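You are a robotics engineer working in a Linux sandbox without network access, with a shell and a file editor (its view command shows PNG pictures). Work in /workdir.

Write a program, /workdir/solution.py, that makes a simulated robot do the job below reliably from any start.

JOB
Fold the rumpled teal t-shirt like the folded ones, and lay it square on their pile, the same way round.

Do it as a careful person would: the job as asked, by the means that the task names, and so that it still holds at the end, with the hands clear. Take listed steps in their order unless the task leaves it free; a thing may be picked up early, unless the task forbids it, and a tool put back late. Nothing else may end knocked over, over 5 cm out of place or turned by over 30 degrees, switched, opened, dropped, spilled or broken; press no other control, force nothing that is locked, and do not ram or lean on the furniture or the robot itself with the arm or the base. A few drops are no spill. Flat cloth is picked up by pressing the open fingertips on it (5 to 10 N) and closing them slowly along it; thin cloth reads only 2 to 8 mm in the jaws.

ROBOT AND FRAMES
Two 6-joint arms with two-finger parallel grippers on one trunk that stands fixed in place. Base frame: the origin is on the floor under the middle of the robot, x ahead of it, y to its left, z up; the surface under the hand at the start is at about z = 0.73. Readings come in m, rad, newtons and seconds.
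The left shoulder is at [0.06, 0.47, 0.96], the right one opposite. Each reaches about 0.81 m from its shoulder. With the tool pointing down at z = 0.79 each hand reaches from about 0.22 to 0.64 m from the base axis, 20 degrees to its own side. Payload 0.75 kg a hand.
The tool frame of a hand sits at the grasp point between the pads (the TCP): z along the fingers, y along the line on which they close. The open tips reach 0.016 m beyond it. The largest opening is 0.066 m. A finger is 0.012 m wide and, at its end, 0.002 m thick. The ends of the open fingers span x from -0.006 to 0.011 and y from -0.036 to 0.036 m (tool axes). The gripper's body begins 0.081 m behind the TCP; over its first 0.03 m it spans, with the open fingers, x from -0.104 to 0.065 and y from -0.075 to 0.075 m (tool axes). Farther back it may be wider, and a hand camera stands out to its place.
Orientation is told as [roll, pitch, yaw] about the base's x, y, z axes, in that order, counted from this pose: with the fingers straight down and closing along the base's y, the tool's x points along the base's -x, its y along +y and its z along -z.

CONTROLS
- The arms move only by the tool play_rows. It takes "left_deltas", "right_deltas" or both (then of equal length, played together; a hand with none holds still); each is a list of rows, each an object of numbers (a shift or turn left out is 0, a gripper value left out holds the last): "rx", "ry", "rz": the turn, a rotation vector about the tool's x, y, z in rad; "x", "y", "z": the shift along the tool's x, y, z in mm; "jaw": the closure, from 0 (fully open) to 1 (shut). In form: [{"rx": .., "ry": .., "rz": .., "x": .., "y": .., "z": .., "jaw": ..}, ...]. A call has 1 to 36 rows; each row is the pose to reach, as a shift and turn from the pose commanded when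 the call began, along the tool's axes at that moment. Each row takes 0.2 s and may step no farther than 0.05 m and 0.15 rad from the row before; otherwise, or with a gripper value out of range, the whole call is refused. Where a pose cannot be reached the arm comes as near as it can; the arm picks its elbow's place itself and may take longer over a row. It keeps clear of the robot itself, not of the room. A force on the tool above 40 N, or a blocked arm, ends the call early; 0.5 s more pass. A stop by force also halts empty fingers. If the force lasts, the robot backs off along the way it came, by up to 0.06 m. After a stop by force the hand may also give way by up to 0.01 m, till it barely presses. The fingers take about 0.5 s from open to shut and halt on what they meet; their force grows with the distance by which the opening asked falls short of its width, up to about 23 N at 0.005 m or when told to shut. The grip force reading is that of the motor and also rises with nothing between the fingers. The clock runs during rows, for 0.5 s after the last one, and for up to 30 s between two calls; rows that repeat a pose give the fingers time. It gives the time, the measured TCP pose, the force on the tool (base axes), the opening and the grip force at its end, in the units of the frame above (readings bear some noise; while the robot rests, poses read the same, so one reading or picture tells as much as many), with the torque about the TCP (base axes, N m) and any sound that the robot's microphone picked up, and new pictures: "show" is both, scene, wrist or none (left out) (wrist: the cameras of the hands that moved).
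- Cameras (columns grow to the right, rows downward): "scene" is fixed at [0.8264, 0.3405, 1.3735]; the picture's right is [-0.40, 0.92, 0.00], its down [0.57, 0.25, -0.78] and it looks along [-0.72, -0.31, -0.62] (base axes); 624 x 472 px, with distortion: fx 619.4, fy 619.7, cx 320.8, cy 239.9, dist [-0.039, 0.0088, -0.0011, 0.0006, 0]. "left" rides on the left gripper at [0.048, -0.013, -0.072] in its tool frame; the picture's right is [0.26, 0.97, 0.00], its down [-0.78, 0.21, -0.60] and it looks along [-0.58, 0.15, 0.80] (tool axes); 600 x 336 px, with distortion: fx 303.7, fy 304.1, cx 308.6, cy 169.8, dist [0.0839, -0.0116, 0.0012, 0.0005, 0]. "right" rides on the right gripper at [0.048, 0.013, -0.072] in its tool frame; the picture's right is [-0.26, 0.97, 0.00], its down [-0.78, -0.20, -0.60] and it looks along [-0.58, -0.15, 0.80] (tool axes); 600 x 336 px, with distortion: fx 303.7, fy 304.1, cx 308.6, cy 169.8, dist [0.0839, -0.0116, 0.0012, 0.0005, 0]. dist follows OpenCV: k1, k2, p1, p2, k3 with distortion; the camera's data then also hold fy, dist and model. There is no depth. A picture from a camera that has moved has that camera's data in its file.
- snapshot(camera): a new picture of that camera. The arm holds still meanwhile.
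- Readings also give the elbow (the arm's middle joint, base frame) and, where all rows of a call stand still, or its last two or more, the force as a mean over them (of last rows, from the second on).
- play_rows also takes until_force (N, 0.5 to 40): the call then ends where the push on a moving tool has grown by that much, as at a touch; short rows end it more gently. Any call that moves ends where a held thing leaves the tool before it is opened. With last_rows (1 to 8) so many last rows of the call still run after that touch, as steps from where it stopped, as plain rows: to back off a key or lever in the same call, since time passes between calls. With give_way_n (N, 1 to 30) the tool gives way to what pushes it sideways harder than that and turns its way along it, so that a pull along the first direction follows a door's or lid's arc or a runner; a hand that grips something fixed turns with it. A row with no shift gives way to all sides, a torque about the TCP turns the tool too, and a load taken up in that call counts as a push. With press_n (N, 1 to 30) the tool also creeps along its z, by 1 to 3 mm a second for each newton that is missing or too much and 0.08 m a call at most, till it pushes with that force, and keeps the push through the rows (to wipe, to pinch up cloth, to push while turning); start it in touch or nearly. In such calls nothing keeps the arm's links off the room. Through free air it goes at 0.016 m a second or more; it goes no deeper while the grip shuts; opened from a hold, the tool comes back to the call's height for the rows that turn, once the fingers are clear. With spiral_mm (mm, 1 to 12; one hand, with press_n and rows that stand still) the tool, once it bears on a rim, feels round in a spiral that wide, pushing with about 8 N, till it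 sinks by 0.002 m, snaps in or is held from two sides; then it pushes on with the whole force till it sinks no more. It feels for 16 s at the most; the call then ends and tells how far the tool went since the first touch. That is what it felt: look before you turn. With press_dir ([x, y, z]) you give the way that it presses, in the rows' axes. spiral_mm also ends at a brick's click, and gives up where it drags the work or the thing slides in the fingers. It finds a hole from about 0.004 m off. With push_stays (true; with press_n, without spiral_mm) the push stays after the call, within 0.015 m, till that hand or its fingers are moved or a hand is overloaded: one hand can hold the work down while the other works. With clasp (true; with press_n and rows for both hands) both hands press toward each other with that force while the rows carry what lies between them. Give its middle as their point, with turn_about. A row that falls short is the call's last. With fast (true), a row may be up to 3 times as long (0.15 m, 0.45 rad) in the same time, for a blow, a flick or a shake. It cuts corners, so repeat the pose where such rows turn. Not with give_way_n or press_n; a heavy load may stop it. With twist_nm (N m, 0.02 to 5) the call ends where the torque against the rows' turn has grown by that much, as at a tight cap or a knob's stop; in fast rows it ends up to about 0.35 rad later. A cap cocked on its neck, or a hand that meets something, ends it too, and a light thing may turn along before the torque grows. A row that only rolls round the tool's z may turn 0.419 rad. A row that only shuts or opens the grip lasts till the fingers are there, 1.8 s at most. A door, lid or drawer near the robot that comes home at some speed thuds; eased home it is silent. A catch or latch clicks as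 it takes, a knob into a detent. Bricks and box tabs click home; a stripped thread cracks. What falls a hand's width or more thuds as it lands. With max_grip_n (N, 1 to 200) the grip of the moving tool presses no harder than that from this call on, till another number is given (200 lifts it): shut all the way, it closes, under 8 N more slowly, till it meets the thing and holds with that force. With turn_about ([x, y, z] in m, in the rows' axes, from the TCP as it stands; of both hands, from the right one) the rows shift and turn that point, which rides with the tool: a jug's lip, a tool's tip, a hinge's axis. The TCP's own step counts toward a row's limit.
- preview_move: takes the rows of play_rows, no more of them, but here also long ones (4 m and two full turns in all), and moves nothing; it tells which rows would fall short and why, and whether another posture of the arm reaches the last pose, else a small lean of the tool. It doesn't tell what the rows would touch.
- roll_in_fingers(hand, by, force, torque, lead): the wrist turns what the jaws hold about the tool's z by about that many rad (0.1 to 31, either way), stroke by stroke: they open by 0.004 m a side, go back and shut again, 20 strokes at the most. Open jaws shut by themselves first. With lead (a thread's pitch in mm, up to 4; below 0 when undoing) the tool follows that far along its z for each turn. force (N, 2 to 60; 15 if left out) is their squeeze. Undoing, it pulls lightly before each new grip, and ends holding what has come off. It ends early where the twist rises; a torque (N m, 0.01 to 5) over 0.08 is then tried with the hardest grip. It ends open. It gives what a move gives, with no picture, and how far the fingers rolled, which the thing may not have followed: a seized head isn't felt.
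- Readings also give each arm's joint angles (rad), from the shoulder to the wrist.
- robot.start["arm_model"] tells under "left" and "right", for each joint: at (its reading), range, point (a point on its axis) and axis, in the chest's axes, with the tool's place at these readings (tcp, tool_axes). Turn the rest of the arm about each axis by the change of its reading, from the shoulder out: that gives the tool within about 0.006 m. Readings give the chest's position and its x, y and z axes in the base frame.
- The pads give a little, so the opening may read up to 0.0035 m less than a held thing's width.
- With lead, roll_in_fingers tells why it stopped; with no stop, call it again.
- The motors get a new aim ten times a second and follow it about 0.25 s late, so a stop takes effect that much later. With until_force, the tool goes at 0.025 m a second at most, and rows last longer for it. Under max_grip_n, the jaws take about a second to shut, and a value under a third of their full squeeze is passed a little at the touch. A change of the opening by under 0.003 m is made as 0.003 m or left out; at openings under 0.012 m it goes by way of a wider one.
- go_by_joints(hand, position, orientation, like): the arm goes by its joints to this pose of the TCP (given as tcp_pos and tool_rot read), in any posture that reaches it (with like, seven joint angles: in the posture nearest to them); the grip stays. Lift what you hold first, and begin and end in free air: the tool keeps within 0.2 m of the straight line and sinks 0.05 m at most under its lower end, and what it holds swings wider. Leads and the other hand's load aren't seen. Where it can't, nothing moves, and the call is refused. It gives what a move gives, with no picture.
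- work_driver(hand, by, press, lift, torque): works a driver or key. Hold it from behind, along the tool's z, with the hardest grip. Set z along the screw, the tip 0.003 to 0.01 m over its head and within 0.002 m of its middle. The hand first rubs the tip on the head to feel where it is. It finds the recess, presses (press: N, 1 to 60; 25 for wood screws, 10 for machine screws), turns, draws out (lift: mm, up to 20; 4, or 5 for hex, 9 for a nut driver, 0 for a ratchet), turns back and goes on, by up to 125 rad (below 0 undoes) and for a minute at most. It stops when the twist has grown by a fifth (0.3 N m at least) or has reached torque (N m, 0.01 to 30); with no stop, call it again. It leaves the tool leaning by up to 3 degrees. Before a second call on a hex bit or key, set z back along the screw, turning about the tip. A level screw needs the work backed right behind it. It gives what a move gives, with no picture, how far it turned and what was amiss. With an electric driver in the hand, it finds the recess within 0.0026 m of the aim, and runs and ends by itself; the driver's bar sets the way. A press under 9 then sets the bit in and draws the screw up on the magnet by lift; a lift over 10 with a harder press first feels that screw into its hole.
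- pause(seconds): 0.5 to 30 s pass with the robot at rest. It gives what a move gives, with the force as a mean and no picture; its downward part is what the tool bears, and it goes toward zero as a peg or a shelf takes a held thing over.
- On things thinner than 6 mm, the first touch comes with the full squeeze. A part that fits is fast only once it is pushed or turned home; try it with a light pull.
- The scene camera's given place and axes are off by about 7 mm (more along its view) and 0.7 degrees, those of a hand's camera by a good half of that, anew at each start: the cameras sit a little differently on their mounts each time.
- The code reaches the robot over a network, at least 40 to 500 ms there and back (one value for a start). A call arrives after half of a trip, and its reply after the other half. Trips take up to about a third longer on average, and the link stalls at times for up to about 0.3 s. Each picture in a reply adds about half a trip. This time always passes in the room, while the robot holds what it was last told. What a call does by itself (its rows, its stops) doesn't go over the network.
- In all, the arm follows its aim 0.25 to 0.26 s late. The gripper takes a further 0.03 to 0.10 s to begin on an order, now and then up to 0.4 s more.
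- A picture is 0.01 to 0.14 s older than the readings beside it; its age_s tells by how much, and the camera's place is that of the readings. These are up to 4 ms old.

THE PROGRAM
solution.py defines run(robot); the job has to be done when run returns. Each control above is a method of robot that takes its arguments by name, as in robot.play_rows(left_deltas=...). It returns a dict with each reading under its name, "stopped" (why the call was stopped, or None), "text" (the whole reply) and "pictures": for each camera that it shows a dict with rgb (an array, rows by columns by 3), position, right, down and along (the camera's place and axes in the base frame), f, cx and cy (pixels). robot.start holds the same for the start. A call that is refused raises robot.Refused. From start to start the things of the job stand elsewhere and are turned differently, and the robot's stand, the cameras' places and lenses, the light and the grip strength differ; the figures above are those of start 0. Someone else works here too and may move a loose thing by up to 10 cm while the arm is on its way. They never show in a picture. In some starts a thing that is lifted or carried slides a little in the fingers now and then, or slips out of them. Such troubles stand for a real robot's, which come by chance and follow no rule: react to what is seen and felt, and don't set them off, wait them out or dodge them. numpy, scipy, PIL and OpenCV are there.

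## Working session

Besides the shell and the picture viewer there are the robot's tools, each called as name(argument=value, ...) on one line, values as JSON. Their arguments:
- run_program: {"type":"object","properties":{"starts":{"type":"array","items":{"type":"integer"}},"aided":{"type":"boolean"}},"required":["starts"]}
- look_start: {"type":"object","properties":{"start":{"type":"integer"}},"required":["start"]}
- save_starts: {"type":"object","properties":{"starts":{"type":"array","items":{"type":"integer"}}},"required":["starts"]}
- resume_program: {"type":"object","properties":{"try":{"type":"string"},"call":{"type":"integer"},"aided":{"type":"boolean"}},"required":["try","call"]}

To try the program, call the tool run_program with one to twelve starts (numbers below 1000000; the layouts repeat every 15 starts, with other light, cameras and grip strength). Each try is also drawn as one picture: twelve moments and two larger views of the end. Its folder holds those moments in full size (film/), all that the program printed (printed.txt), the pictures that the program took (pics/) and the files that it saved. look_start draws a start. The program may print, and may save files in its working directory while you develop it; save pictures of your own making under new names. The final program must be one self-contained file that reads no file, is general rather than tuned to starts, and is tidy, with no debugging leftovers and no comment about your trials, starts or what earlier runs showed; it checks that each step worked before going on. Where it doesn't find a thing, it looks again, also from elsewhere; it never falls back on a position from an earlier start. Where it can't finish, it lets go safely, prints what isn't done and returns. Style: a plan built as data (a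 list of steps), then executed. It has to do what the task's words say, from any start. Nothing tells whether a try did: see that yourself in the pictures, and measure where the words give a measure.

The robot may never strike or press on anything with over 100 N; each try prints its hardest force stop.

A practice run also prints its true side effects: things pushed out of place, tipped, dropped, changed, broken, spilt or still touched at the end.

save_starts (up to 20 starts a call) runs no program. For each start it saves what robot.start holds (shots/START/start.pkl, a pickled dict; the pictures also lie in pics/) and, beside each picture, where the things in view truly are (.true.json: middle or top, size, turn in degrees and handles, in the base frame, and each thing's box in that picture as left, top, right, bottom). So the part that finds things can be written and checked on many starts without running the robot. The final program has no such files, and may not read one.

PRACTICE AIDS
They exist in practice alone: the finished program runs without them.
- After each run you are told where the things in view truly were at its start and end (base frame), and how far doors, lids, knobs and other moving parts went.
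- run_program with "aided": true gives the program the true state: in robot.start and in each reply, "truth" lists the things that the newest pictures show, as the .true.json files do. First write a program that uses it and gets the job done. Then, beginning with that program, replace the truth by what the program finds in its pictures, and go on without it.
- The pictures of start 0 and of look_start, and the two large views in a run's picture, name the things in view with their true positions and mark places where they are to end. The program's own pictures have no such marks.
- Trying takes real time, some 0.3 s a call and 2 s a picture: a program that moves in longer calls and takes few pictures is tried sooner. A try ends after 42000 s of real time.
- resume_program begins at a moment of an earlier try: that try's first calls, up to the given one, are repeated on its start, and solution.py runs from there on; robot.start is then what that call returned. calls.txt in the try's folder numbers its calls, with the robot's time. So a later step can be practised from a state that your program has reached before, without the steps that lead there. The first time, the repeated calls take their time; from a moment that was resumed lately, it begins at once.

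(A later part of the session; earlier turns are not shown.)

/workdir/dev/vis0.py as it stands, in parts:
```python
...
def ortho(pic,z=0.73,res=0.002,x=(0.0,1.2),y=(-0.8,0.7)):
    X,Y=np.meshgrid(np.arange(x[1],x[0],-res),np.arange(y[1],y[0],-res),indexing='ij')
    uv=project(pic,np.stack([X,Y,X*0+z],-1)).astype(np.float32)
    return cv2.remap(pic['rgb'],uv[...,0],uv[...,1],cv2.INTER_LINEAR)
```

```bash
cd /workdir; cat dev/base1.py; cat dev/e6.py
```

```text
def ikv(h,p,R):
    w=p-0.2*R[...,2]-shoulder(h); d=np.linalg.norm(w,axis=-1)
    q0=np.arctan2(w[...,1],w[...,0])
    bend=np.arccos(np.clip((d*d-UP*UP-0.09)/(2*UP*0.3),-1,1))
    lean=np.arctan2(np.hypot(w[...,0],w[...,1]),w[...,2])-np.arctan2(0.3*np.sin(bend),UP+0.3*np.cos(bend))
    a=lean+bend; c0,s0,ca,sa=np.cos(q0),np.sin(q0),np.cos(a),np.sin(a)
    B=np.stack([np.stack([c0*ca,s0*ca,-sa],-1),np.stack([-s0,c0,0*c0],-1),np.stack([c0*sa,s0*sa,ca],-1)],-2)
    M=B@R
    return np.stack([q0,lean-UPA,bend+UPA,np.arctan2(M[...,1,2],M[...,0,2]),np.arccos(np.clip(M[...,2,2],-1,1)),np.arctan2(M[...,2,1],-M[...,2,0])],-1),d
BODY=np.array([[x,y,z] for x,y,z in [(0.065,0.03,-0.081),(0.065,-0.03,-0.081),(0.03,0.075,-0.081),(0.03,-0.075,-0.081),(-0.03,0.075,-0.081),(-0.03,-0.075,-0.081),(-0.104,0.03,-0.081),(-0.104,-0.03,-0.081),(-0.11,0,-0.12),(0,0,-0.2)]])
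def strain(h,p,R,floor=TABLE):
    q,d=ikv(h,p,R); over=lambda v:np.maximum(v,0)**2
    c=over((d-0.575)/0.02)+over((q[...,4]-2.0)/0.12)+over((0.45-q[...,4])/0.2)+over((abs(q[...,5])-2.8)/0.15)+over((q[...,2]-2.9)/0.12)+over((q[...,1]-1.1)/0.08)+over((abs(q[...,3])-2.0)/0.4)
    b=np.asarray(p)[...,None,:]+BODY@np.swapaxes(R,-1,-2)
    c=c+over((floor+0.035-b[...,2].min(-1))/0.015)+over((0.03-np.maximum(b[...,0]-0.17,b[...,2]-0.84).min(-1))/0.015)
    return c
G_=np.stack(np.meshgrid(np.linspace(-0.6,0.6,7),np.linspace(-1.2,1.6,29),np.linspace(-1.2,1.2,17),indexing='ij'),-1).reshape(-1,3)
GR=Rot.from_euler('ZYX',G_*[1,-1,1]).as_matrix()@DOWN
def orient(h,p,yaw,w=(3,0.3,1),prev=None,floor=TABLE):
    R=Rz(yaw)@GR; c=strain(h,p,R,floor)*3+(G_**2)@np.array(w,float)
    if prev is not None: c=c+0.5*(3-np.einsum('nij,ij->n',R,prev))
    i=c.argmin()
    if strain(h,p,R[i],floor)>1: print('  !! strained',h,p,G_[i],strain(h,p,R[i],floor))
    return R[i]
def wrap(a): return (a+np.pi)%(2*np.pi)-np.pi
def natural(h,p,close):
    y=close+np.pi/2
    return y if abs(wrap(y-radial(h,p)))<np.pi/2 else y+np.pi
Z=A(0,0,1)
def P3(p,z): return A(p[0],p[1],z)
def ang(v): return np.arctan2(v[1],v[0])
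def unit(v): return v/np.linalg.norm(v)
def view(b,l=(0.42,0.1,1.2),r=(0.42,-0.2,1.2),show='both'):
    pl=A(*l); pr=A(*r)
    return b.goj({'left':(pl,lookdown('left',pl,True),0),'right':(pr,lookdown('right',pr,True),0)},show=show,tag='view')
def tipz(R,opening):
    return max(-(R@A(x,y,0.016))[2] for x in (-0.006,0.011) for y in (-opening/2-0.002,opening/2+0.002))
def pinch(b,G,opening=0.04,depth=0.005,floor=TABLE,show=None,hover=0.1):
    """G: {hand:(xy,yaw)}"""
    R={h:orient(h,P3(g,floor+0.016),y,(4,0.3,60)) for h,(g,y) in G.items()}
    P={h:P3(G[h][0],floor+tipz(R[h],opening)) for h in G}; j0=1-opening/0.066
    b.goj({h:(P[h]+hover*Z,R[h],j0) for h in G},{h:(P[h]+0.035*Z,R[h],j0) for h in G},tag='hover',show=show)
    fix={h:(P[h]-b.pose(h)[0])*A(1,1,0) for h in G}
    b.go({h:(P[h]+fix[h]+0.008*Z,R[h]) for h in G},{**{h:(P[h]+fix[h]-depth*Z,R[h]) for h in G},'n':2},{**{h:(None,None,1) for h in G},'n':1},tag='pinch',step=0.02,show=show)
    return {h:G[h][1] for h in G}
def carry(b,pts,**kw):
    """pts: list of {hand:(p,yaw)}"""
    prev={h:b.cmd[h][1] for h in HANDS}; ways=[]
    for w in pts:
        way={k:v for k,v in w.items() if k not in HANDS}
        for h in HANDS:
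            if h in w:
                prev[h]=orient(h,w[h][0],w[h][1],prev=prev[h]); way[h]=(w[h][0],prev[h])+tuple(w[h][2:])
        ways.append(way)
    return b.go(*ways,**kw)
def release(b,hands,away={},opening=0.04,show=None):
    j=1-opening/0.066
    b.go({**{h:(None,None,j) for h in hands},'n':1},{**{h:(b.cmd[h][0]+away.get(h,0*Z)+0.03*Z,None) for h in hands},'n':2},{h:(b.cmd[h][0]+away.get(h,0*Z)+0.1*Z,None) for h in hands},tag='release',show=show)
def keys(b):
    t=b.shirt(); return np.array(t['own_corners']+[t['neck']])
def open_heap(b,yc,x0=0.62,x1=0.28,W=0.44):
    t=b.shirt(); c=A(*t['centre']); oc=np.array(t['own_corners'])
    u=oc[2]-oc[3]; u[2]=0; u/=np.linalg.norm(u); v=A(-u[1],u[0],0)
    G={'right':c+0.101*u+0.003*v,'left':c-0.092*u-0.029*v}
    pinch(b,{h:(G[h],radial(h,G[h])) for h in HANDS},hover=0.13)
    hold=lambda x,z,w:{h:(A(x,yc+SIGN[h]*w/2,z),-SIGN[h]*0.6) for h in HANDS}
    carry(b,[hold(0.4,0.95,0.3),hold(x0,1.07,W),hold(x0-0.04,0.96,W),hold(x1,0.77,W)],tag='lay')
    release(b,HANDS,{h:A(0,SIGN[h]*0.02,0) for h in HANDS})
def things(b):
    out={}
    for o in b.log:
        for t in o.get('truth',[]):
            if 'teal' not in t['name'] and 'mill' not in t['name']: out[t['name'].split()[1]]=(t['centre'],t['yaw'],t['tilt'])
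    return out
def dirv(a): return A(np.cos(a),np.sin(a),0)
def flatten(b,V):
    K=keys(b); e=unit((K[0]-K[1])*A(1,1,0)); n=A(e[1],-e[0],0)
    G={'left':(K[0]-0.015*e-0.007*n,ang(-e)),'right':(K[1]+0.015*e-0.007*n,ang(e))}
    Y=pinch(b,G,opening=0.035); W=0.29; a=-0.2; f=dirv(a); d=dirv(a+np.pi/2)*W/2; h0=A(0.265,0.06,0)
    hold=lambda s,z,**k:{'left':(h0+s*f+d+z*Z,-1.2+a),'right':(h0+s*f-d+z*Z,1.2+a),**k}
    carry(b,[hold(0.3,0.95),hold(0.43,1.185)],tag='hang',show='scene')
    if V%2: carry(b,[hold(0.32,1.115),hold(0.04,0.79),hold(0,0.765)],tag='lay')
    else: carry(b,[hold(0.28,1.12),hold(0.04,0.8),hold(0,0.765)],tag='lay')
    release(b,HANDS,{h:-0.015*f for h in HANDS},opening=0.03)
def sides(b,V):
    K=keys(b); m=(K[0]+K[1])/2; f=unit((K[4]-m)*A(1,1,0)); e=A(-f[1],f[0],0)
    G={'left':(m+0.02*f-0.088*e,ang(f)),'right':(m+0.385*f-0.088*e,ang(f))}
    op=[0.035,0.035,0.045,0.045,0.03,0.03][V]
    pinch(b,G,opening=op,show='wrist'); W=0.365; yc=0.03
    def hold(x,z,a=-np.pi/2,y=yc,**k): return {'left':(A(x,y,z)-dirv(a)*W/2,a),'right':(A(x,y,z)+dirv(a)*W/2,a+np.pi*(a<-0.7)),**k}
    c=(G['left'][0]+G['right'][0])/2
    def hold(x,z,a=-np.pi/2,y=yc,**k): return {'left':(A(x,y,z)-dirv(a)*W/2,a),'right':(A(x,y,z)+dirv(a)*W/2,a),**k}
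    carry(b,[hold(c[0],0.86,ang(f),c[1]+0.03),hold(0.42,1.0,ang(f)-0.3,0),hold(0.36,1.08,-1.0),hold(0.33,1.08)],tag='hang',show='both')
    if V<4:
        carry(b,[hold(0.42,1.0),hold(0.53,0.905)],tag='flap',show='scene')
        carry(b,[hold(0.46,0.83),hold(0.37,0.77),hold(0.345,0.755)] if V<2 else [hold(0.36,0.77),hold(0.345,0.755)],tag='lay',show='scene')
    else:
        carry(b,[hold(0.42,1.0),hold(0.53,0.905),hold(0.50,0.84),hold(0.42,0.785),hold(0.345,0.755)],tag='lay',show='scene')
    release(b,HANDS,opening=0.025)
def place(b,V):
    K=keys(b); t=b.shirt(); C=np.array(t['corners']); c=C.mean(0); f=unit((K[4]-(K[0]+K[1])/2)*A(1,1,0))
    g=c+((K[4]-c)@f-0.215)*f; h='right'
    b.goj({'left':(A(0.35,0.3,1.1),tool(-0.6,0.5,-0.6))})
    pinch(b,{h:(g,ang(f)+np.pi/2)},opening=[0.066,0.045][V%2],show='wrist')
    T=things(b); pc=A(*T['orange'][0]); a=np.radians(T['orange'][1]+90); u=dirv(a)
    at=lambda s,z,**k:{h:(P3(pc+s*u,z),a+np.pi/2),**k}
    carry(b,[{h:(P3(g,0.9),ang(f)+np.pi/2)},{h:(P3(g,1.02),0.5)}],tag='lift',show='both')
    b.snap('left')
    carry(b,[at(0.16,1.03),at(0.15,0.99),at(-0.09,0.82),at(-0.105,0.805)],tag='place',show='both')
    release(b,[h],{h:-0.02*u},opening=0.03)
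def main(b):
    V=START//15
    open_heap(b,0.03)
    b.snap('scene'); say(V,keys(b).round(3).tolist())
    flatten(b,V)
    view(b); say(keys(b).round(3).tolist())
    sides(b,V)
    view(b); say(keys(b).round(3).tolist())
    place(b,V)
    view(b,r=(0.42,-0.36,1.05))
    say(b.shirt()['corners'],b.shirt()['top_z'],time.time()-b.t0)
```

run_program(starts=[1,16,31,46,61,76], aided=true)

```text
start 1: the program ran to its end; ended at 100 s after 26 calls; force stops 0; side effects: none; picture: runs/009_start1/film.png
truly, at the start (base frame, m): small teal t-shirt middle [0.434, 0.141, 0.762], its own corners (two of the hem, then the upper outer ends) [[0.355, 0.149, 0.731], [0.428, 0.145, 0.731], [0.468, 0.036, 0.731], [0.392, 0.226, 0.731]], the middle of its top edge [0.514, 0.105, 0.735], 21% lying open; folded orange t-shirt middle [0.421, -0.361, 0.769], turned -91.0 degrees; folded yellow t-shirt middle [0.431, -0.36, 0.748], turned -94.0 degrees; linen board middle [0.426, -0.357, 0.734], turned -92.0 degrees
truly, at the end (base frame, m): small teal t-shirt middle [0.403, -0.381, 0.798], its own corners (two of the hem, then the upper outer ends) [[0.505, -0.401, 0.79], [0.462, -0.422, 0.793], [0.454, -0.345, 0.804], [0.455, -0.437, 0.798]], the middle of its top edge [0.517, -0.367, 0.815], 21% lying open; folded orange t-shirt middle [0.421, -0.361, 0.769], turned -91.0 degrees; folded yellow t-shirt middle [0.431, -0.36, 0.748], turned -94.0 degrees; linen board middle [0.426, -0.357, 0.734], turned -92.0 degrees
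0 [[0.535, 0.215, 0.732], [0.491, -0.1, 0.732], [0.259, -0.144, 0.737], [0.317, 0.26, 0.731], [0.383, 0.058, 0.736]]
[[0.28, 0.214, 0.753], [0.213, -0.085, 0.739], [0.505, -0.161, 0.731], [0.549, 0.138, 0.731], [0.65, -0.015, 0.732]]
[[0.419, 0.24, 0.732], [0.399, 0.233, 0.736], [0.449, -0.109, 0.735], [0.351, -0.05, 0.731], [0.438, -0.174, 0.749]]
[[0.291, -0.414, 0.797], [0.483, -0.462, 0.808], [0.53, -0.341, 0.809], [0.328, -0.289, 0.798]] 0.827 1893.1289882659912

start 16: the program ran to its end; ended at 106 s after 26 calls; force stops 0; side effects: none; picture: runs/009_start16/film.png
truly, at the start (base frame, m): small teal t-shirt middle [0.434, 0.141, 0.762], its own corners (two of the hem, then the upper outer ends) [[0.355, 0.149, 0.731], [0.428, 0.145, 0.731], [0.468, 0.035, 0.731], [0.392, 0.225, 0.731]], the middle of its top edge [0.514, 0.105, 0.735], 21% lying open; folded orange t-shirt middle [0.421, -0.362, 0.769], turned -91.0 degrees; folded yellow t-shirt middle [0.431, -0.36, 0.748], turned -94.0 degrees; linen board middle [0.426, -0.357, 0.734], turned -92.0 degrees
truly, at the end (base frame, m): small teal t-shirt middle [0.428, -0.364, 0.802], its own corners (two of the hem, then the upper outer ends) [[0.469, -0.398, 0.783], [0.459, -0.387, 0.795], [0.448, -0.338, 0.822], [0.535, -0.438, 0.749]], the middle of its top edge [0.523, -0.352, 0.792], 23% lying open; folded orange t-shirt middle [0.421, -0.362, 0.769], turned -91.0 degrees; folded yellow t-shirt middle [0.431, -0.36, 0.748], turned -94.0 degrees; linen board middle [0.426, -0.357, 0.734], turned -92.0 degrees
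1 [[0.504, 0.206, 0.733], [0.527, -0.105, 0.732], [0.263, -0.206, 0.745], [0.302, 0.234, 0.731], [0.383, 0.007, 0.736]]
[[0.283, 0.199, 0.757], [0.222, -0.091, 0.74], [0.501, -0.193, 0.741], [0.556, 0.142, 0.731], [0.653, -0.015, 0.732]]
[[0.355, 0.21, 0.732], [0.399, 0.224, 0.734], [0.439, -0.093, 0.744], [0.368, -0.067, 0.731], [0.439, -0.177, 0.74]]
[[0.304, -0.394, 0.796], [0.527, -0.449, 0.753], [0.542, -0.291, 0.804], [0.334, -0.317, 0.799]] 0.841 1925.787879705429

start 31: the program ran to its end; ended at 105 s after 26 calls; force stops 0; side effects: none; picture: runs/009_start31/film.png
truly, at the start (base frame, m): small teal t-shirt middle [0.434, 0.141, 0.762], its own corners (two of the hem, then the upper outer ends) [[0.355, 0.149, 0.731], [0.428, 0.145, 0.731], [0.468, 0.035, 0.731], [0.392, 0.225, 0.731]], the middle of its top edge [0.514, 0.105, 0.735], 21% lying open; folded orange t-shirt middle [0.421, -0.362, 0.769], turned -91.0 degrees; folded yellow t-shirt middle [0.431, -0.36, 0.748], turned -94.0 degrees; linen board middle [0.426, -0.357, 0.734], turned -92.0 degrees
truly, at the end (base frame, m): small teal t-shirt middle [0.4, -0.381, 0.796], its own corners (two of the hem, then the upper outer ends) [[0.505, -0.373, 0.785], [0.472, -0.393, 0.793], [0.463, -0.357, 0.8], [0.446, -0.422, 0.795]], the middle of its top edge [0.506, -0.41, 0.787], 25% lying open; folded orange t-shirt middle [0.421, -0.361, 0.769], turned -91.0 degrees; folded yellow t-shirt middle [0.431, -0.36, 0.748], turned -94.0 degrees; linen board middle [0.426, -0.357, 0.734], turned -92.0 degrees
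2 [[0.529, 0.213, 0.732], [0.502, -0.104, 0.734], [0.28, -0.158, 0.734], [0.308, 0.251, 0.731], [0.386, 0.045, 0.736]]
[[0.293, 0.21, 0.74], [0.204, -0.075, 0.745], [0.509, -0.149, 0.731], [0.571, 0.165, 0.731], [0.64, -0.042, 0.732]]
[[0.429, 0.252, 0.737], [0.379, 0.238, 0.732], [0.464, -0.101, 0.735], [0.339, -0.061, 0.731], [0.423, -0.166, 0.732]]
[[0.292, -0.421, 0.8], [0.48, -0.478, 0.775], [0.506, -0.305, 0.79], [0.328, -0.282, 0.794]] 0.821 1926.3799269199371

start 46: the program ran to its end; ended at 99 s after 26 calls; force stops 0; side effects: none; picture: runs/009_start46/film.png
truly, at the start (base frame, m): small teal t-shirt middle [0.434, 0.141, 0.762], its own corners (two of the hem, then the upper outer ends) [[0.355, 0.149, 0.731], [0.428, 0.145, 0.731], [0.468, 0.035, 0.731], [0.392, 0.225, 0.731]], the middle of its top edge [0.514, 0.105, 0.735], 21% lying open; folded orange t-shirt middle [0.421, -0.362, 0.769], turned -91.0 degrees; folded yellow t-shirt middle [0.431, -0.36, 0.748], turned -94.0 degrees; linen board middle [0.426, -0.357, 0.734], turned -92.0 degrees
truly, at the end (base frame, m): small teal t-shirt middle [0.433, -0.376, 0.799], its own corners (two of the hem, then the upper outer ends) [[0.534, -0.287, 0.78], [0.476, -0.391, 0.797], [0.464, -0.358, 0.819], [0.543, -0.38, 0.748]], the middle of its top edge [0.508, -0.408, 0.794], 25% lying open; folded orange t-shirt middle [0.421, -0.362, 0.769], turned -91.0 degrees; folded yellow t-shirt middle [0.431, -0.36, 0.748], turned -94.0 degrees; linen board middle [0.426, -0.357, 0.734], turned -92.0 degrees
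3 [[0.496, 0.202, 0.732], [0.529, -0.113, 0.733], [0.286, -0.22, 0.742], [0.273, 0.201, 0.742], [0.389, 0.009, 0.736]]
[[0.3, 0.211, 0.75], [0.227, -0.095, 0.756], [0.485, -0.208, 0.731], [0.604, 0.181, 0.739], [0.635, -0.043, 0.732]]
[[0.44, 0.242, 0.744], [0.368, 0.236, 0.732], [0.438, -0.067, 0.74], [0.35, -0.037, 0.734], [0.427, -0.144, 0.732]]
[[0.305, -0.419, 0.801], [0.492, -0.476, 0.78], [0.544, -0.29, 0.778], [0.328, -0.332, 0.805]] 0.84 1818.1259369850159

start 61: the program crashed; ended at 83 s after 20 calls; force stops 0; side effects: kid tee is still touched; picture: runs/009_start61/film.png
truly, at the start (base frame, m): small teal t-shirt middle [0.434, 0.141, 0.762], its own corners (two of the hem, then the upper outer ends) [[0.355, 0.149, 0.731], [0.428, 0.145, 0.731], [0.468, 0.035, 0.731], [0.392, 0.225, 0.731]], the middle of its top edge [0.514, 0.105, 0.735], 21% lying open; folded orange t-shirt middle [0.421, -0.362, 0.769], turned -91.0 degrees; folded yellow t-shirt middle [0.431, -0.36, 0.748], turned -94.0 degrees; linen board middle [0.426, -0.357, 0.734], turned -92.0 degrees
truly, at the end (base frame, m): small teal t-shirt middle [0.4, 0.03, 0.742], its own corners (two of the hem, then the upper outer ends) [[0.408, 0.219, 0.732], [0.387, 0.22, 0.738], [0.432, -0.069, 0.735], [0.328, -0.055, 0.731]], the middle of its top edge [0.433, -0.131, 0.745], 34% lying open; folded yellow t-shirt middle [0.431, -0.36, 0.748], turned -94.0 degrees; linen board middle [0.426, -0.357, 0.734], turned -92.0 degrees; folded orange t-shirt middle [0.421, -0.362, 0.769], turned -91.0 degrees
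truly, parts that move: coffee mill drawer slides from 0 (shut) to 70 (open) mm: -0 at the start, -0 to -0 on the way, -0 at the end
4 [[0.534, 0.219, 0.732], [0.497, -0.098, 0.733], [0.301, -0.129, 0.735], [0.313, 0.261, 0.731], [0.383, 0.055, 0.736]]
[[0.29, 0.209, 0.762], [0.218, -0.089, 0.745], [0.509, -0.189, 0.731], [0.598, 0.092, 0.753], [0.645, -0.001, 0.732]]
[[0.413, 0.236, 0.731], [0.395, 0.24, 0.736], [0.429, -0.091, 0.735], [0.331, -0.064, 0.731], [0.427, -0.156, 0.748]]
Traceback (most recent call last):
  File "solution.py", line 125, in run
    try: main(b)
         ~~~~^^^
  File "solution.py", line 245, in main
    place(b,V)
    ~~~~~^^^^^
  File "solution.py", line 231, in place
    T=things(b); pc=A(*T['orange'][0]); a=np.radians(T['orange'][1]+90); u=dirv(a)
  File "solution.py", line 199, in things
    if 'teal' not in t['name'] and 'mill' not in t['name']: out[t['name'].split()[1]]=(t['centre'],t['yaw'],t['tilt'])
                                                                ~~~~~~~~~~~~~~~~~^^^
IndexError: list index out of range

start 76: the program ran to its end; ended at 95 s after 25 calls; force stops 0; side effects: none; picture: runs/009_start76/film.png
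truly, at the start (base frame, m): small teal t-shirt middle [0.434, 0.141, 0.762], its own corners (two of the hem, then the upper outer ends) [[0.355, 0.149, 0.731], [0.428, 0.145, 0.731], [0.468, 0.036, 0.731], [0.392, 0.226, 0.731]], the middle of its top edge [0.514, 0.105, 0.735], 21% lying open; folded orange t-shirt middle [0.421, -0.361, 0.769], turned -91.0 degrees; folded yellow t-shirt middle [0.431, -0.36, 0.748], turned -94.0 degrees; linen board middle [0.426, -0.357, 0.734], turned -92.0 degrees
truly, at the end (base frame, m): small teal t-shirt middle [0.481, -0.356, 0.798], its own corners (two of the hem, then the upper outer ends) [[0.558, -0.245, 0.732], [0.516, -0.347, 0.797], [0.531, -0.389, 0.815], [0.567, -0.331, 0.743]], the middle of its top edge [0.554, -0.377, 0.814], 26% lying open; folded orange t-shirt middle [0.421, -0.361, 0.769], turned -91.0 degrees; folded yellow t-shirt middle [0.431, -0.36, 0.748], turned -94.0 degrees; linen board middle [0.426, -0.357, 0.734], turned -92.0 degrees
5 [[0.533, 0.221, 0.734], [0.494, -0.096, 0.732], [0.256, -0.14, 0.736], [0.304, 0.267, 0.731], [0.386, 0.062, 0.736]]
[[0.281, 0.215, 0.747], [0.214, -0.093, 0.741], [0.571, -0.156, 0.751], [0.529, 0.153, 0.731], [0.652, -0.013, 0.732]]
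[[0.358, 0.21, 0.732], [0.416, 0.221, 0.735], [0.395, -0.109, 0.735], [0.359, -0.073, 0.731], [0.434, -0.184, 0.752]]
[[0.318, -0.346, 0.788], [0.491, -0.441, 0.797], [0.588, -0.371, 0.82], [0.591, -0.246, 0.74]] 0.856 1875.9253883361816
```

```bash
cd /workdir; cat dev/sheet.py dev/t5.py dev/vis0.py; ls runs/009_start1 runs/009_start1/film runs/009_start1/pics; cat runs/009_start1/trace.txt | cut -c1-260
```

```text
import sys,pickle,cv2,numpy as np,glob
run=glob.glob('/workdir/runs/'+sys.argv[1]+'*')[0]
log=pickle.load(open(run+'/log.pkl','rb'))
sel=sys.argv[2] if len(sys.argv)>2 else 'slr'
lo=int(sys.argv[3]) if len(sys.argv)>3 else 1
hi=int(sys.argv[4]) if len(sys.argv)>4 else 10**6
ims=[]
for i,o in enumerate(log):
    if not lo<=i<=hi: continue
    for c,p in o.get('pictures',{}).items():
        if c[0] in sel:
            im=p['rgb'][:,:,::-1]; k=min(500/im.shape[1],300/im.shape[0]); im=cv2.resize(im,None,fx=k,fy=k,interpolation=cv2.INTER_AREA)
            im=np.pad(im,((0,300-im.shape[0]),(0,500-im.shape[1]),(0,0)))
            cv2.putText(im,f"{i} {c} {o.get('tag')}",(5,20),0,0.6,(0,0,255),2); ims.append(im)
W=3
while len(ims)%W: ims.append(ims[0]*0)
cv2.imwrite('/workdir/viz/sheet.png',np.vstack([np.hstack(ims[i:i+W]) for i in range(0,len(ims),W)]))
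print(len(ims))
import sys,glob
exec(open('base0.py').read()); exec(open('vis0.py').read())
tiles=[]
cx,cy=0.45,-0.1
for r in sorted(glob.glob('../runs/'+sys.argv[1]+'*'),key=lambda r:int(r.split('start')[1].split('_')[0])):
    log=pickle.load(open(r+'/log.pkl','rb'))
    t=[t for t in log[-1]['truth'] if 'teal' in t['name']][0]
    best=None
    for o in log[-2:]:
      for c in ('left','right'):
        if c not in o['pictures']: continue
        im=ortho(o['pictures'][c],res=0.0014,x=(cx-0.35,cx+0.35),y=(cy-0.35,cy+0.35))[:500,:500,::-1].copy()
        sc=(im[...,1].astype(int)-im[...,2]>40).sum()
        if best is None or sc>best[0]: best=(sc,im)
    im=best[1]
    for k,p in enumerate(t['own_corners']+[t['neck']]):
        q=(int((cy+0.35-p[1])/0.0014),int((cx+0.35-p[0])/0.0014)); cv2.circle(im,q,3,(0,0,255),-1); cv2.putText(im,str(k),q,0,0.6,(0,0,255),1)
    cv2.putText(im,r[-8:],(5,25),0,0.8,(0,0,255),2)
    tiles.append(im)
while len(tiles)%3: tiles.append(im*0)
cv2.imwrite('../viz/a.png',np.vstack([np.hstack(tiles[i:i+3]) for i in range(0,len(tiles),3)]))
def project(pic,P):
    d=P-pic['position']; z=d@pic['along']
    zz=np.where(z>1e-3,z,1e-3); x=d@pic['right']/zz; y=d@pic['down']/zz
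    k1,k2,p1,p2,k3=pic['dist']; r=np.minimum(x*x+y*y,2.5); g=1+r*(k1+r*(k2+r*k3))
    u=pic['f']*(x*g+2*p1*x*y+p2*(r+2*x*x))+pic['cx']; v=pic['fy']*(y*g+p1*(r+2*y*y)+2*p2*x*y)+pic['cy']
    bad=(z<=1e-3)|(r>=2.5)
    return np.stack([np.where(bad,-1e3,u),np.where(bad,-1e3,v)],-1)
def ortho(pic,z=0.73,res=0.002,x=(0.0,1.2),y=(-0.8,0.7)):
    X,Y=np.meshgrid(np.arange(x[1],x[0],-res),np.arange(y[1],y[0],-res),indexing='ij')
    uv=project(pic,np.stack([X,Y,X*0+z],-1)).astype(np.float32)
    return cv2.remap(pic['rgb'],uv[...,0],uv[...,1],cv2.INTER_LINEAR)
runs/009_start1:
calls.txt
film
film.png
log.pkl
pics
printed.txt
solution.py
trace.txt

runs/009_start1/film:
00_0s.png
01_11s.png
02_13s.png
03_22s.png
04_35s.png
05_48s.png
06_52s.png
07_56s.png
08_75s.png
09_86s.png
10_93s.png
11_100s.png

runs/009_start1/pics:
000_left.json
000_left.png
000_right.json
000_right.png
000_scene.json
000_scene.png
007_scene.json
007_scene.png
011_scene.json
011_scene.png
015_left.json
015_left.png
015_right.json
015_right.png
015_scene.json
015_scene.png
016_left.json
016_left.png
016_right.json
016_right.png
018_left.json
018_left.png
018_right.json
018_right.png
020_left.json
020_left.png
020_right.json
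020_right.png
020_scene.json
020_scene.png
021_scene.json
021_scene.png
022_scene.json
022_scene.png
024_left.json
024_left.png
024_right.json
024_right.png
024_scene.json
024_scene.png
026_right.json
026_right.png
028_right.json
028_right.png
029_right.json
029_right.png
029_scene.json
029_scene.png
030_left.json
030_left.png
031_right.json
031_right.png
031_scene.json
031_scene.png
034_left.json
034_left.png
034_right.json
034_right.png
034_scene.json
034_scene.png
[1] hover t=2.8 real=10 l:[0.378 0.214 0.788] e=[ 5.394 -1.55   7.   ] F=[2.5, -1.6, 5.3] w=0.04 r:[0.476 0.052 0.795] e=[ 1.604  3.762 10.985] F=[2.2, 3.3, 3.6] w=0.04
[2] pinch t=5.1 real=92 l:[0.373 0.215 0.748] e=[ 5.488 -2.399  7.4  ] F=[0.4, 0.8, 8.6] w=0.0038 r:[0.474 0.048 0.754] e=[1.508 3.224 9.385] F=[-8.5, -10.4, 4.5] w=0.0023
[3] lay t=10.6 real=338 l:[0.285 0.247 0.775] e=[ 5.3 -3.4  5.3] F=[3.5, -6.1, 3.7] w=0.0037 r:[ 0.284 -0.183  0.781] e=[ 4.5  7.4 10.6] F=[2.1, 4.3, 4.3] w=0.0023
[4] release t=13.0 real=411 l:[0.28  0.273 0.862] e=[ 0.4  3.2 -8.2] F=[-1.5, -0.6, -8.6] w=0.0397 r:[ 0.276 -0.213  0.863] e=[-3.9 -2.9 -6.8] F=[-0.7, 0.8, -7.2] w=0.0403
[5] snap scene snap
[6] hover t=15.9 real=421 l:[0.528 0.198 0.788] e=[ 2.308 -3.413  7.4  ] F=[3.4, -2.0, 3.8] w=0.0347 r:[ 0.487 -0.081  0.793] e=[ 1.358  3.076 11.9  ] F=[1.4, 1.3, 4.0] w=0.0353
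[7] pinch t=18.2 real=467 l:[0.526 0.202 0.748] e=[ 2.516 -2.725  7.4  ] F=[-6.8, 2.9, 6.3] w=0.0028 r:[ 0.485 -0.083  0.75 ] e=[0.615 4.152 9.2  ] F=[-0.6, -0.7, 4.5] w=0.0017
  !! strained left [0.715 0.117 1.185] [0.2  1.6  0.45] 1.1516417094486857
[8] hang t=22.0 real=580 l:[0.715 0.117 1.183] e=[-0.136  0.618 -2.   ] F=[-18.2, 5.7, 0.4] w=0.0023 r:[ 0.66  -0.167  1.167] e=[  2.178   0.537 -17.9  ] F=[-4.7, -1.1, -4.3] w=0.0016
[9] lay t=26.8 real=691 l:[0.297 0.204 0.77 ] e=[2.893 1.89  4.6  ] F=[-8.6, 5.6, 3.7] w=0.0023 r:[ 0.237 -0.081  0.772] e=[1.007 1.31  7.   ] F=[-6.2, -9.1, 2.8] w=0.0016
[10] release t=28.7 real=722 l:[0.277 0.209 0.854] e=[ -1.706   4.41  -11.3  ] F=[-1.9, -0.1, -7.9] w=0.0303 r:[ 0.218 -0.083  0.853] e=[ -2.992  -3.37  -12.5  ] F=[0.4, 0.0, -5.9] w=0.0296
[11] view t=35.4 real=746 l:[0.419 0.101 1.201] e=[-1.4  0.9  1.1] F=[-11.2, 12.3, -13.7] w=0.066 r:[ 0.422 -0.199  1.19 ] e=[  1.6   1.5 -10.3] F=[0.9, 1.6, -6.7] w=0.0656
[12] hover t=40.5 real=764 l:[ 0.256 -0.028  0.787] e=[ 6.388 -1.794  4.841] F=[3.6, -4.8, 4.3] w=0.035 r:[ 0.607 -0.095  0.794] e=[-0.327  1.764  9.276] F=[-0.3, 0.7, 3.5] w=0.0346
[13] pinch t=47.5 real=941 l:[ 0.249 -0.027  0.748] e=[ 6.077 -2.887  5.541] F=[-3.9, 10.1, 7.5] w=0.0048 r:[ 0.607 -0.094  0.751] e=[-0.554  3.729  7.076] F=[-3.4, -0.2, 4.8] w=0.0029
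[14] hang t=51.7 real=1062 l:[0.325 0.213 1.081] e=[-5.1  0.7  1.2] F=[-9.9, 9.0, -6.7] w=0.0042 r:[ 0.334 -0.149  1.073] e=[ 3.6  3.3 -7.4] F=[8.5, 13.4, 4.3] w=0.0024
[15] flap t=54.1 real=1113 l:[0.528 0.209 0.908] e=[-1.7 -3.8  3.4] F=[-20.4, 11.2, -3.5] w=0.0042 r:[ 0.527 -0.152  0.91 ] e=[-2.8  0.3  4.7] F=[-15.1, -11.5, -1.0] w=0.0024
[16] lay t=56.2 real=1170 l:[0.347 0.213 0.75 ] e=[ 2.3  0.4 -4.9] F=[11.9, -8.0, -3.0] w=0.0046 r:[ 0.347 -0.152  0.751] e=[ 2.2  0.5 -4. ] F=[9.0, 8.6, -2.9] w=0.0024
[17] release t=59.0 real=1244 l:[0.342 0.216 0.842] e=[ -2.6   4.  -13.5] F=[-1.0, 1.3, -7.3] w=0.0246 r:[ 0.343 -0.155  0.844] e=[ -2.1  -2.3 -10.6] F=[-0.1, -0.9, -6.7] w=0.0254
[18] view t=65.3 real=1265 l:[0.425 0.096 1.181] e=[  4.9  -3.9 -19.4] F=[-0.2, 0.9, -6.9] w=0.0656 r:[ 0.423 -0.199  1.19 ] e=[  3.5   1.1 -10. ] F=[0.8, 1.1, -5.8] w=0.0654
[19]  t=70.3 real=1280 l:[0.351 0.297 1.098] e=[ 1.2 -3.  -2.4] F=[9.4, -6.7, 7.6] w=0.0656 r:[ 0.423 -0.2    1.192] e=[ 3.4  0.3 -7.7] F=[4.0, 2.9, -0.5] w=0.0654
[20] hover t=75.0 real=1294 l:[0.351 0.298 1.097] e=[ 1.1 -1.6 -3.2] F=[7.2, -5.6, 4.0] w=0.0656 r:[0.412 0.041 0.797] e=[ 1.974  1.712 12.979] F=[1.1, 1.0, 3.6] w=0.0654
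[21] pinch t=78.3 real=1368 l:[0.351 0.299 1.097] e=[ 0.8 -1.3 -3.3] F=[6.6, -4.3, 2.6] w=0.0656 r:[0.411 0.041 0.757] e=[ 2.448  3.424 12.679] F=[-1.5, -2.8, 6.5] w=0.0077
[22] lift t=80.7 real=1447 l:[0.351 0.299 1.097] e=[ 0.7 -1.2 -3.4] F=[5.8, -4.1, 1.8] w=0.0656 r:[0.409 0.04  0.998] e=[ -1.426   0.712 -22.5  ] F=[2.0, 4.4, -6.2] w=0.0075
[23] snap left snap
[24] place t=85.8 real=1635 l:[0.351 0.299 1.097] e=[ 0.7 -1.  -3.2] F=[5.2, -3.2, 1.6] w=0.0656 r:[ 0.32  -0.358  0.807] e=[4.284 1.067 2.2  ] F=[11.4, 1.1, 0.4] w=0.0074
[25] release t=93.2 real=1872 l:[0.35  0.299 1.097] e=[ 0.5 -0.8 -2.8] F=[3.4, -2.6, 0.1] w=0.0656 r:[ 0.293 -0.358  0.9  ] e=[-3.219  0.418 -5.4  ] F=[0.6, -0.4, -5.9] w=0.0303
[26] view t=100.1 real=1893 l:[0.419 0.102 1.202] e=[-1.1  2.1  1.7] F=[-11.9, 13.2, -15.3] w=0.0656 r:[ 0.418 -0.361  1.04 ] e=[-2.  -1.2 -9.5] F=[1.9, 1.2, -5.2] w=0.066
```

View /workdir/runs/009_start1/film.png

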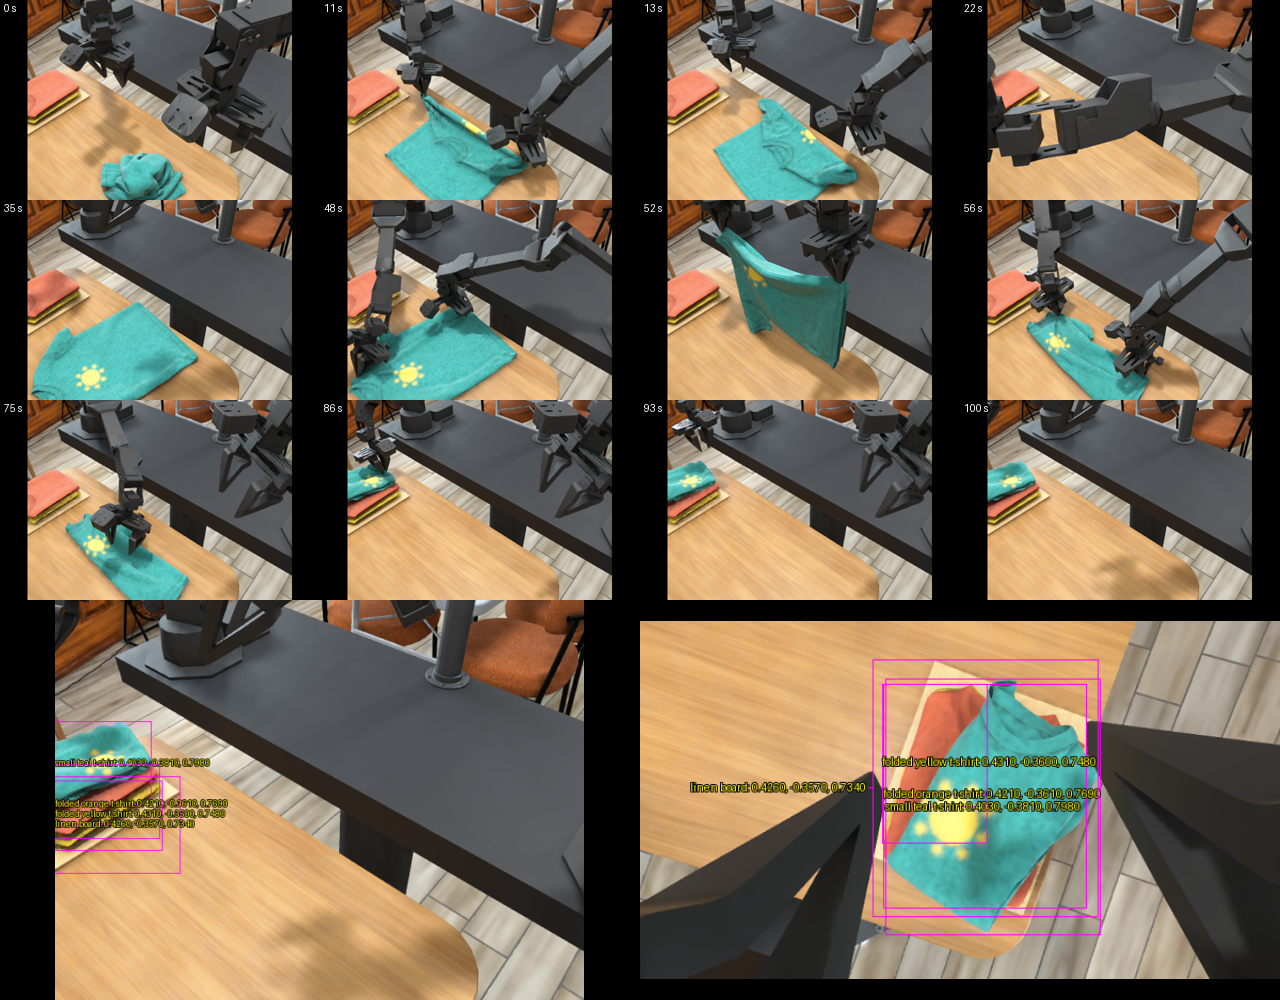

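```bash
cd /workdir/dev; cat > t6.py <<'E'
import sys,glob
exec(open('base0.py').read()); exec(open('vis0.py').read())
# usage: prefix tag occurrence cx cy z half
pre,tag,occ=sys.argv[1],sys.argv[2],int(sys.argv[3]); cx,cy,z,half=map(float,sys.argv[4:8])
tiles=[]; res=half*2/500
for r in sorted(glob.glob('../runs/'+pre+'*'),key=lambda r:int(r.split('start')[1].split('_')[0])):
    log=pickle.load(open(r+'/log.pkl','rb'))
    L=[o for o in log if o['tag']==tag and o.get('pictures')]
    if len(L)<=occ: continue
    o=L[occ]
    t=[t for t in o.get('truth',[]) if 'teal' in t['name']]
    best=None
    for c in ('left','right'):
        if c not in o['pictures']: continue
        im=ortho(o['pictures'][c],z=z,res=res,x=(cx-half,cx+half),y=(cy-half,cy+half))[:500,:500,::-1].copy()
        sc=(im[...,1].astype(int)-im[...,2]>40).sum()
        if best is None or sc>best[0]: best=(sc,im)
    im=best[1]
    if t:
      for k,p in enumerate(t[0]['own_corners']+[t[0]['neck']]):
        q=(int((cy+half-p[1])/res),int((cx+half-p[0])/res)); cv2.circle(im,q,3,(0,0,255),-1); cv2.putText(im,str(k),q,0,0.6,(0,0,255),1)
    cv2.putText(im,r[-8:],(5,25),0,0.8,(0,0,255),2)
    tiles.append(im)
while len(tiles)%3: tiles.append(im*0)
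cv2.imwrite('../viz/a.png',np.vstack([np.hstack(tiles[i:i+3]) for i in range(0,len(tiles),3)]))
E
python t6.py 009 view 0 0.45 0.0 0.73 0.3; cp ../viz/a.png ../viz/a0.png; python t6.py 009 view 1 0.42 0.02 0.73 0.3; cp ../viz/a.png ../viz/a1.png; python t6.py 009 view 2 0.42 -0.36 0.79 0.2; cp ../viz/a.png ../viz/a2.png
```

```text
(no output)
```

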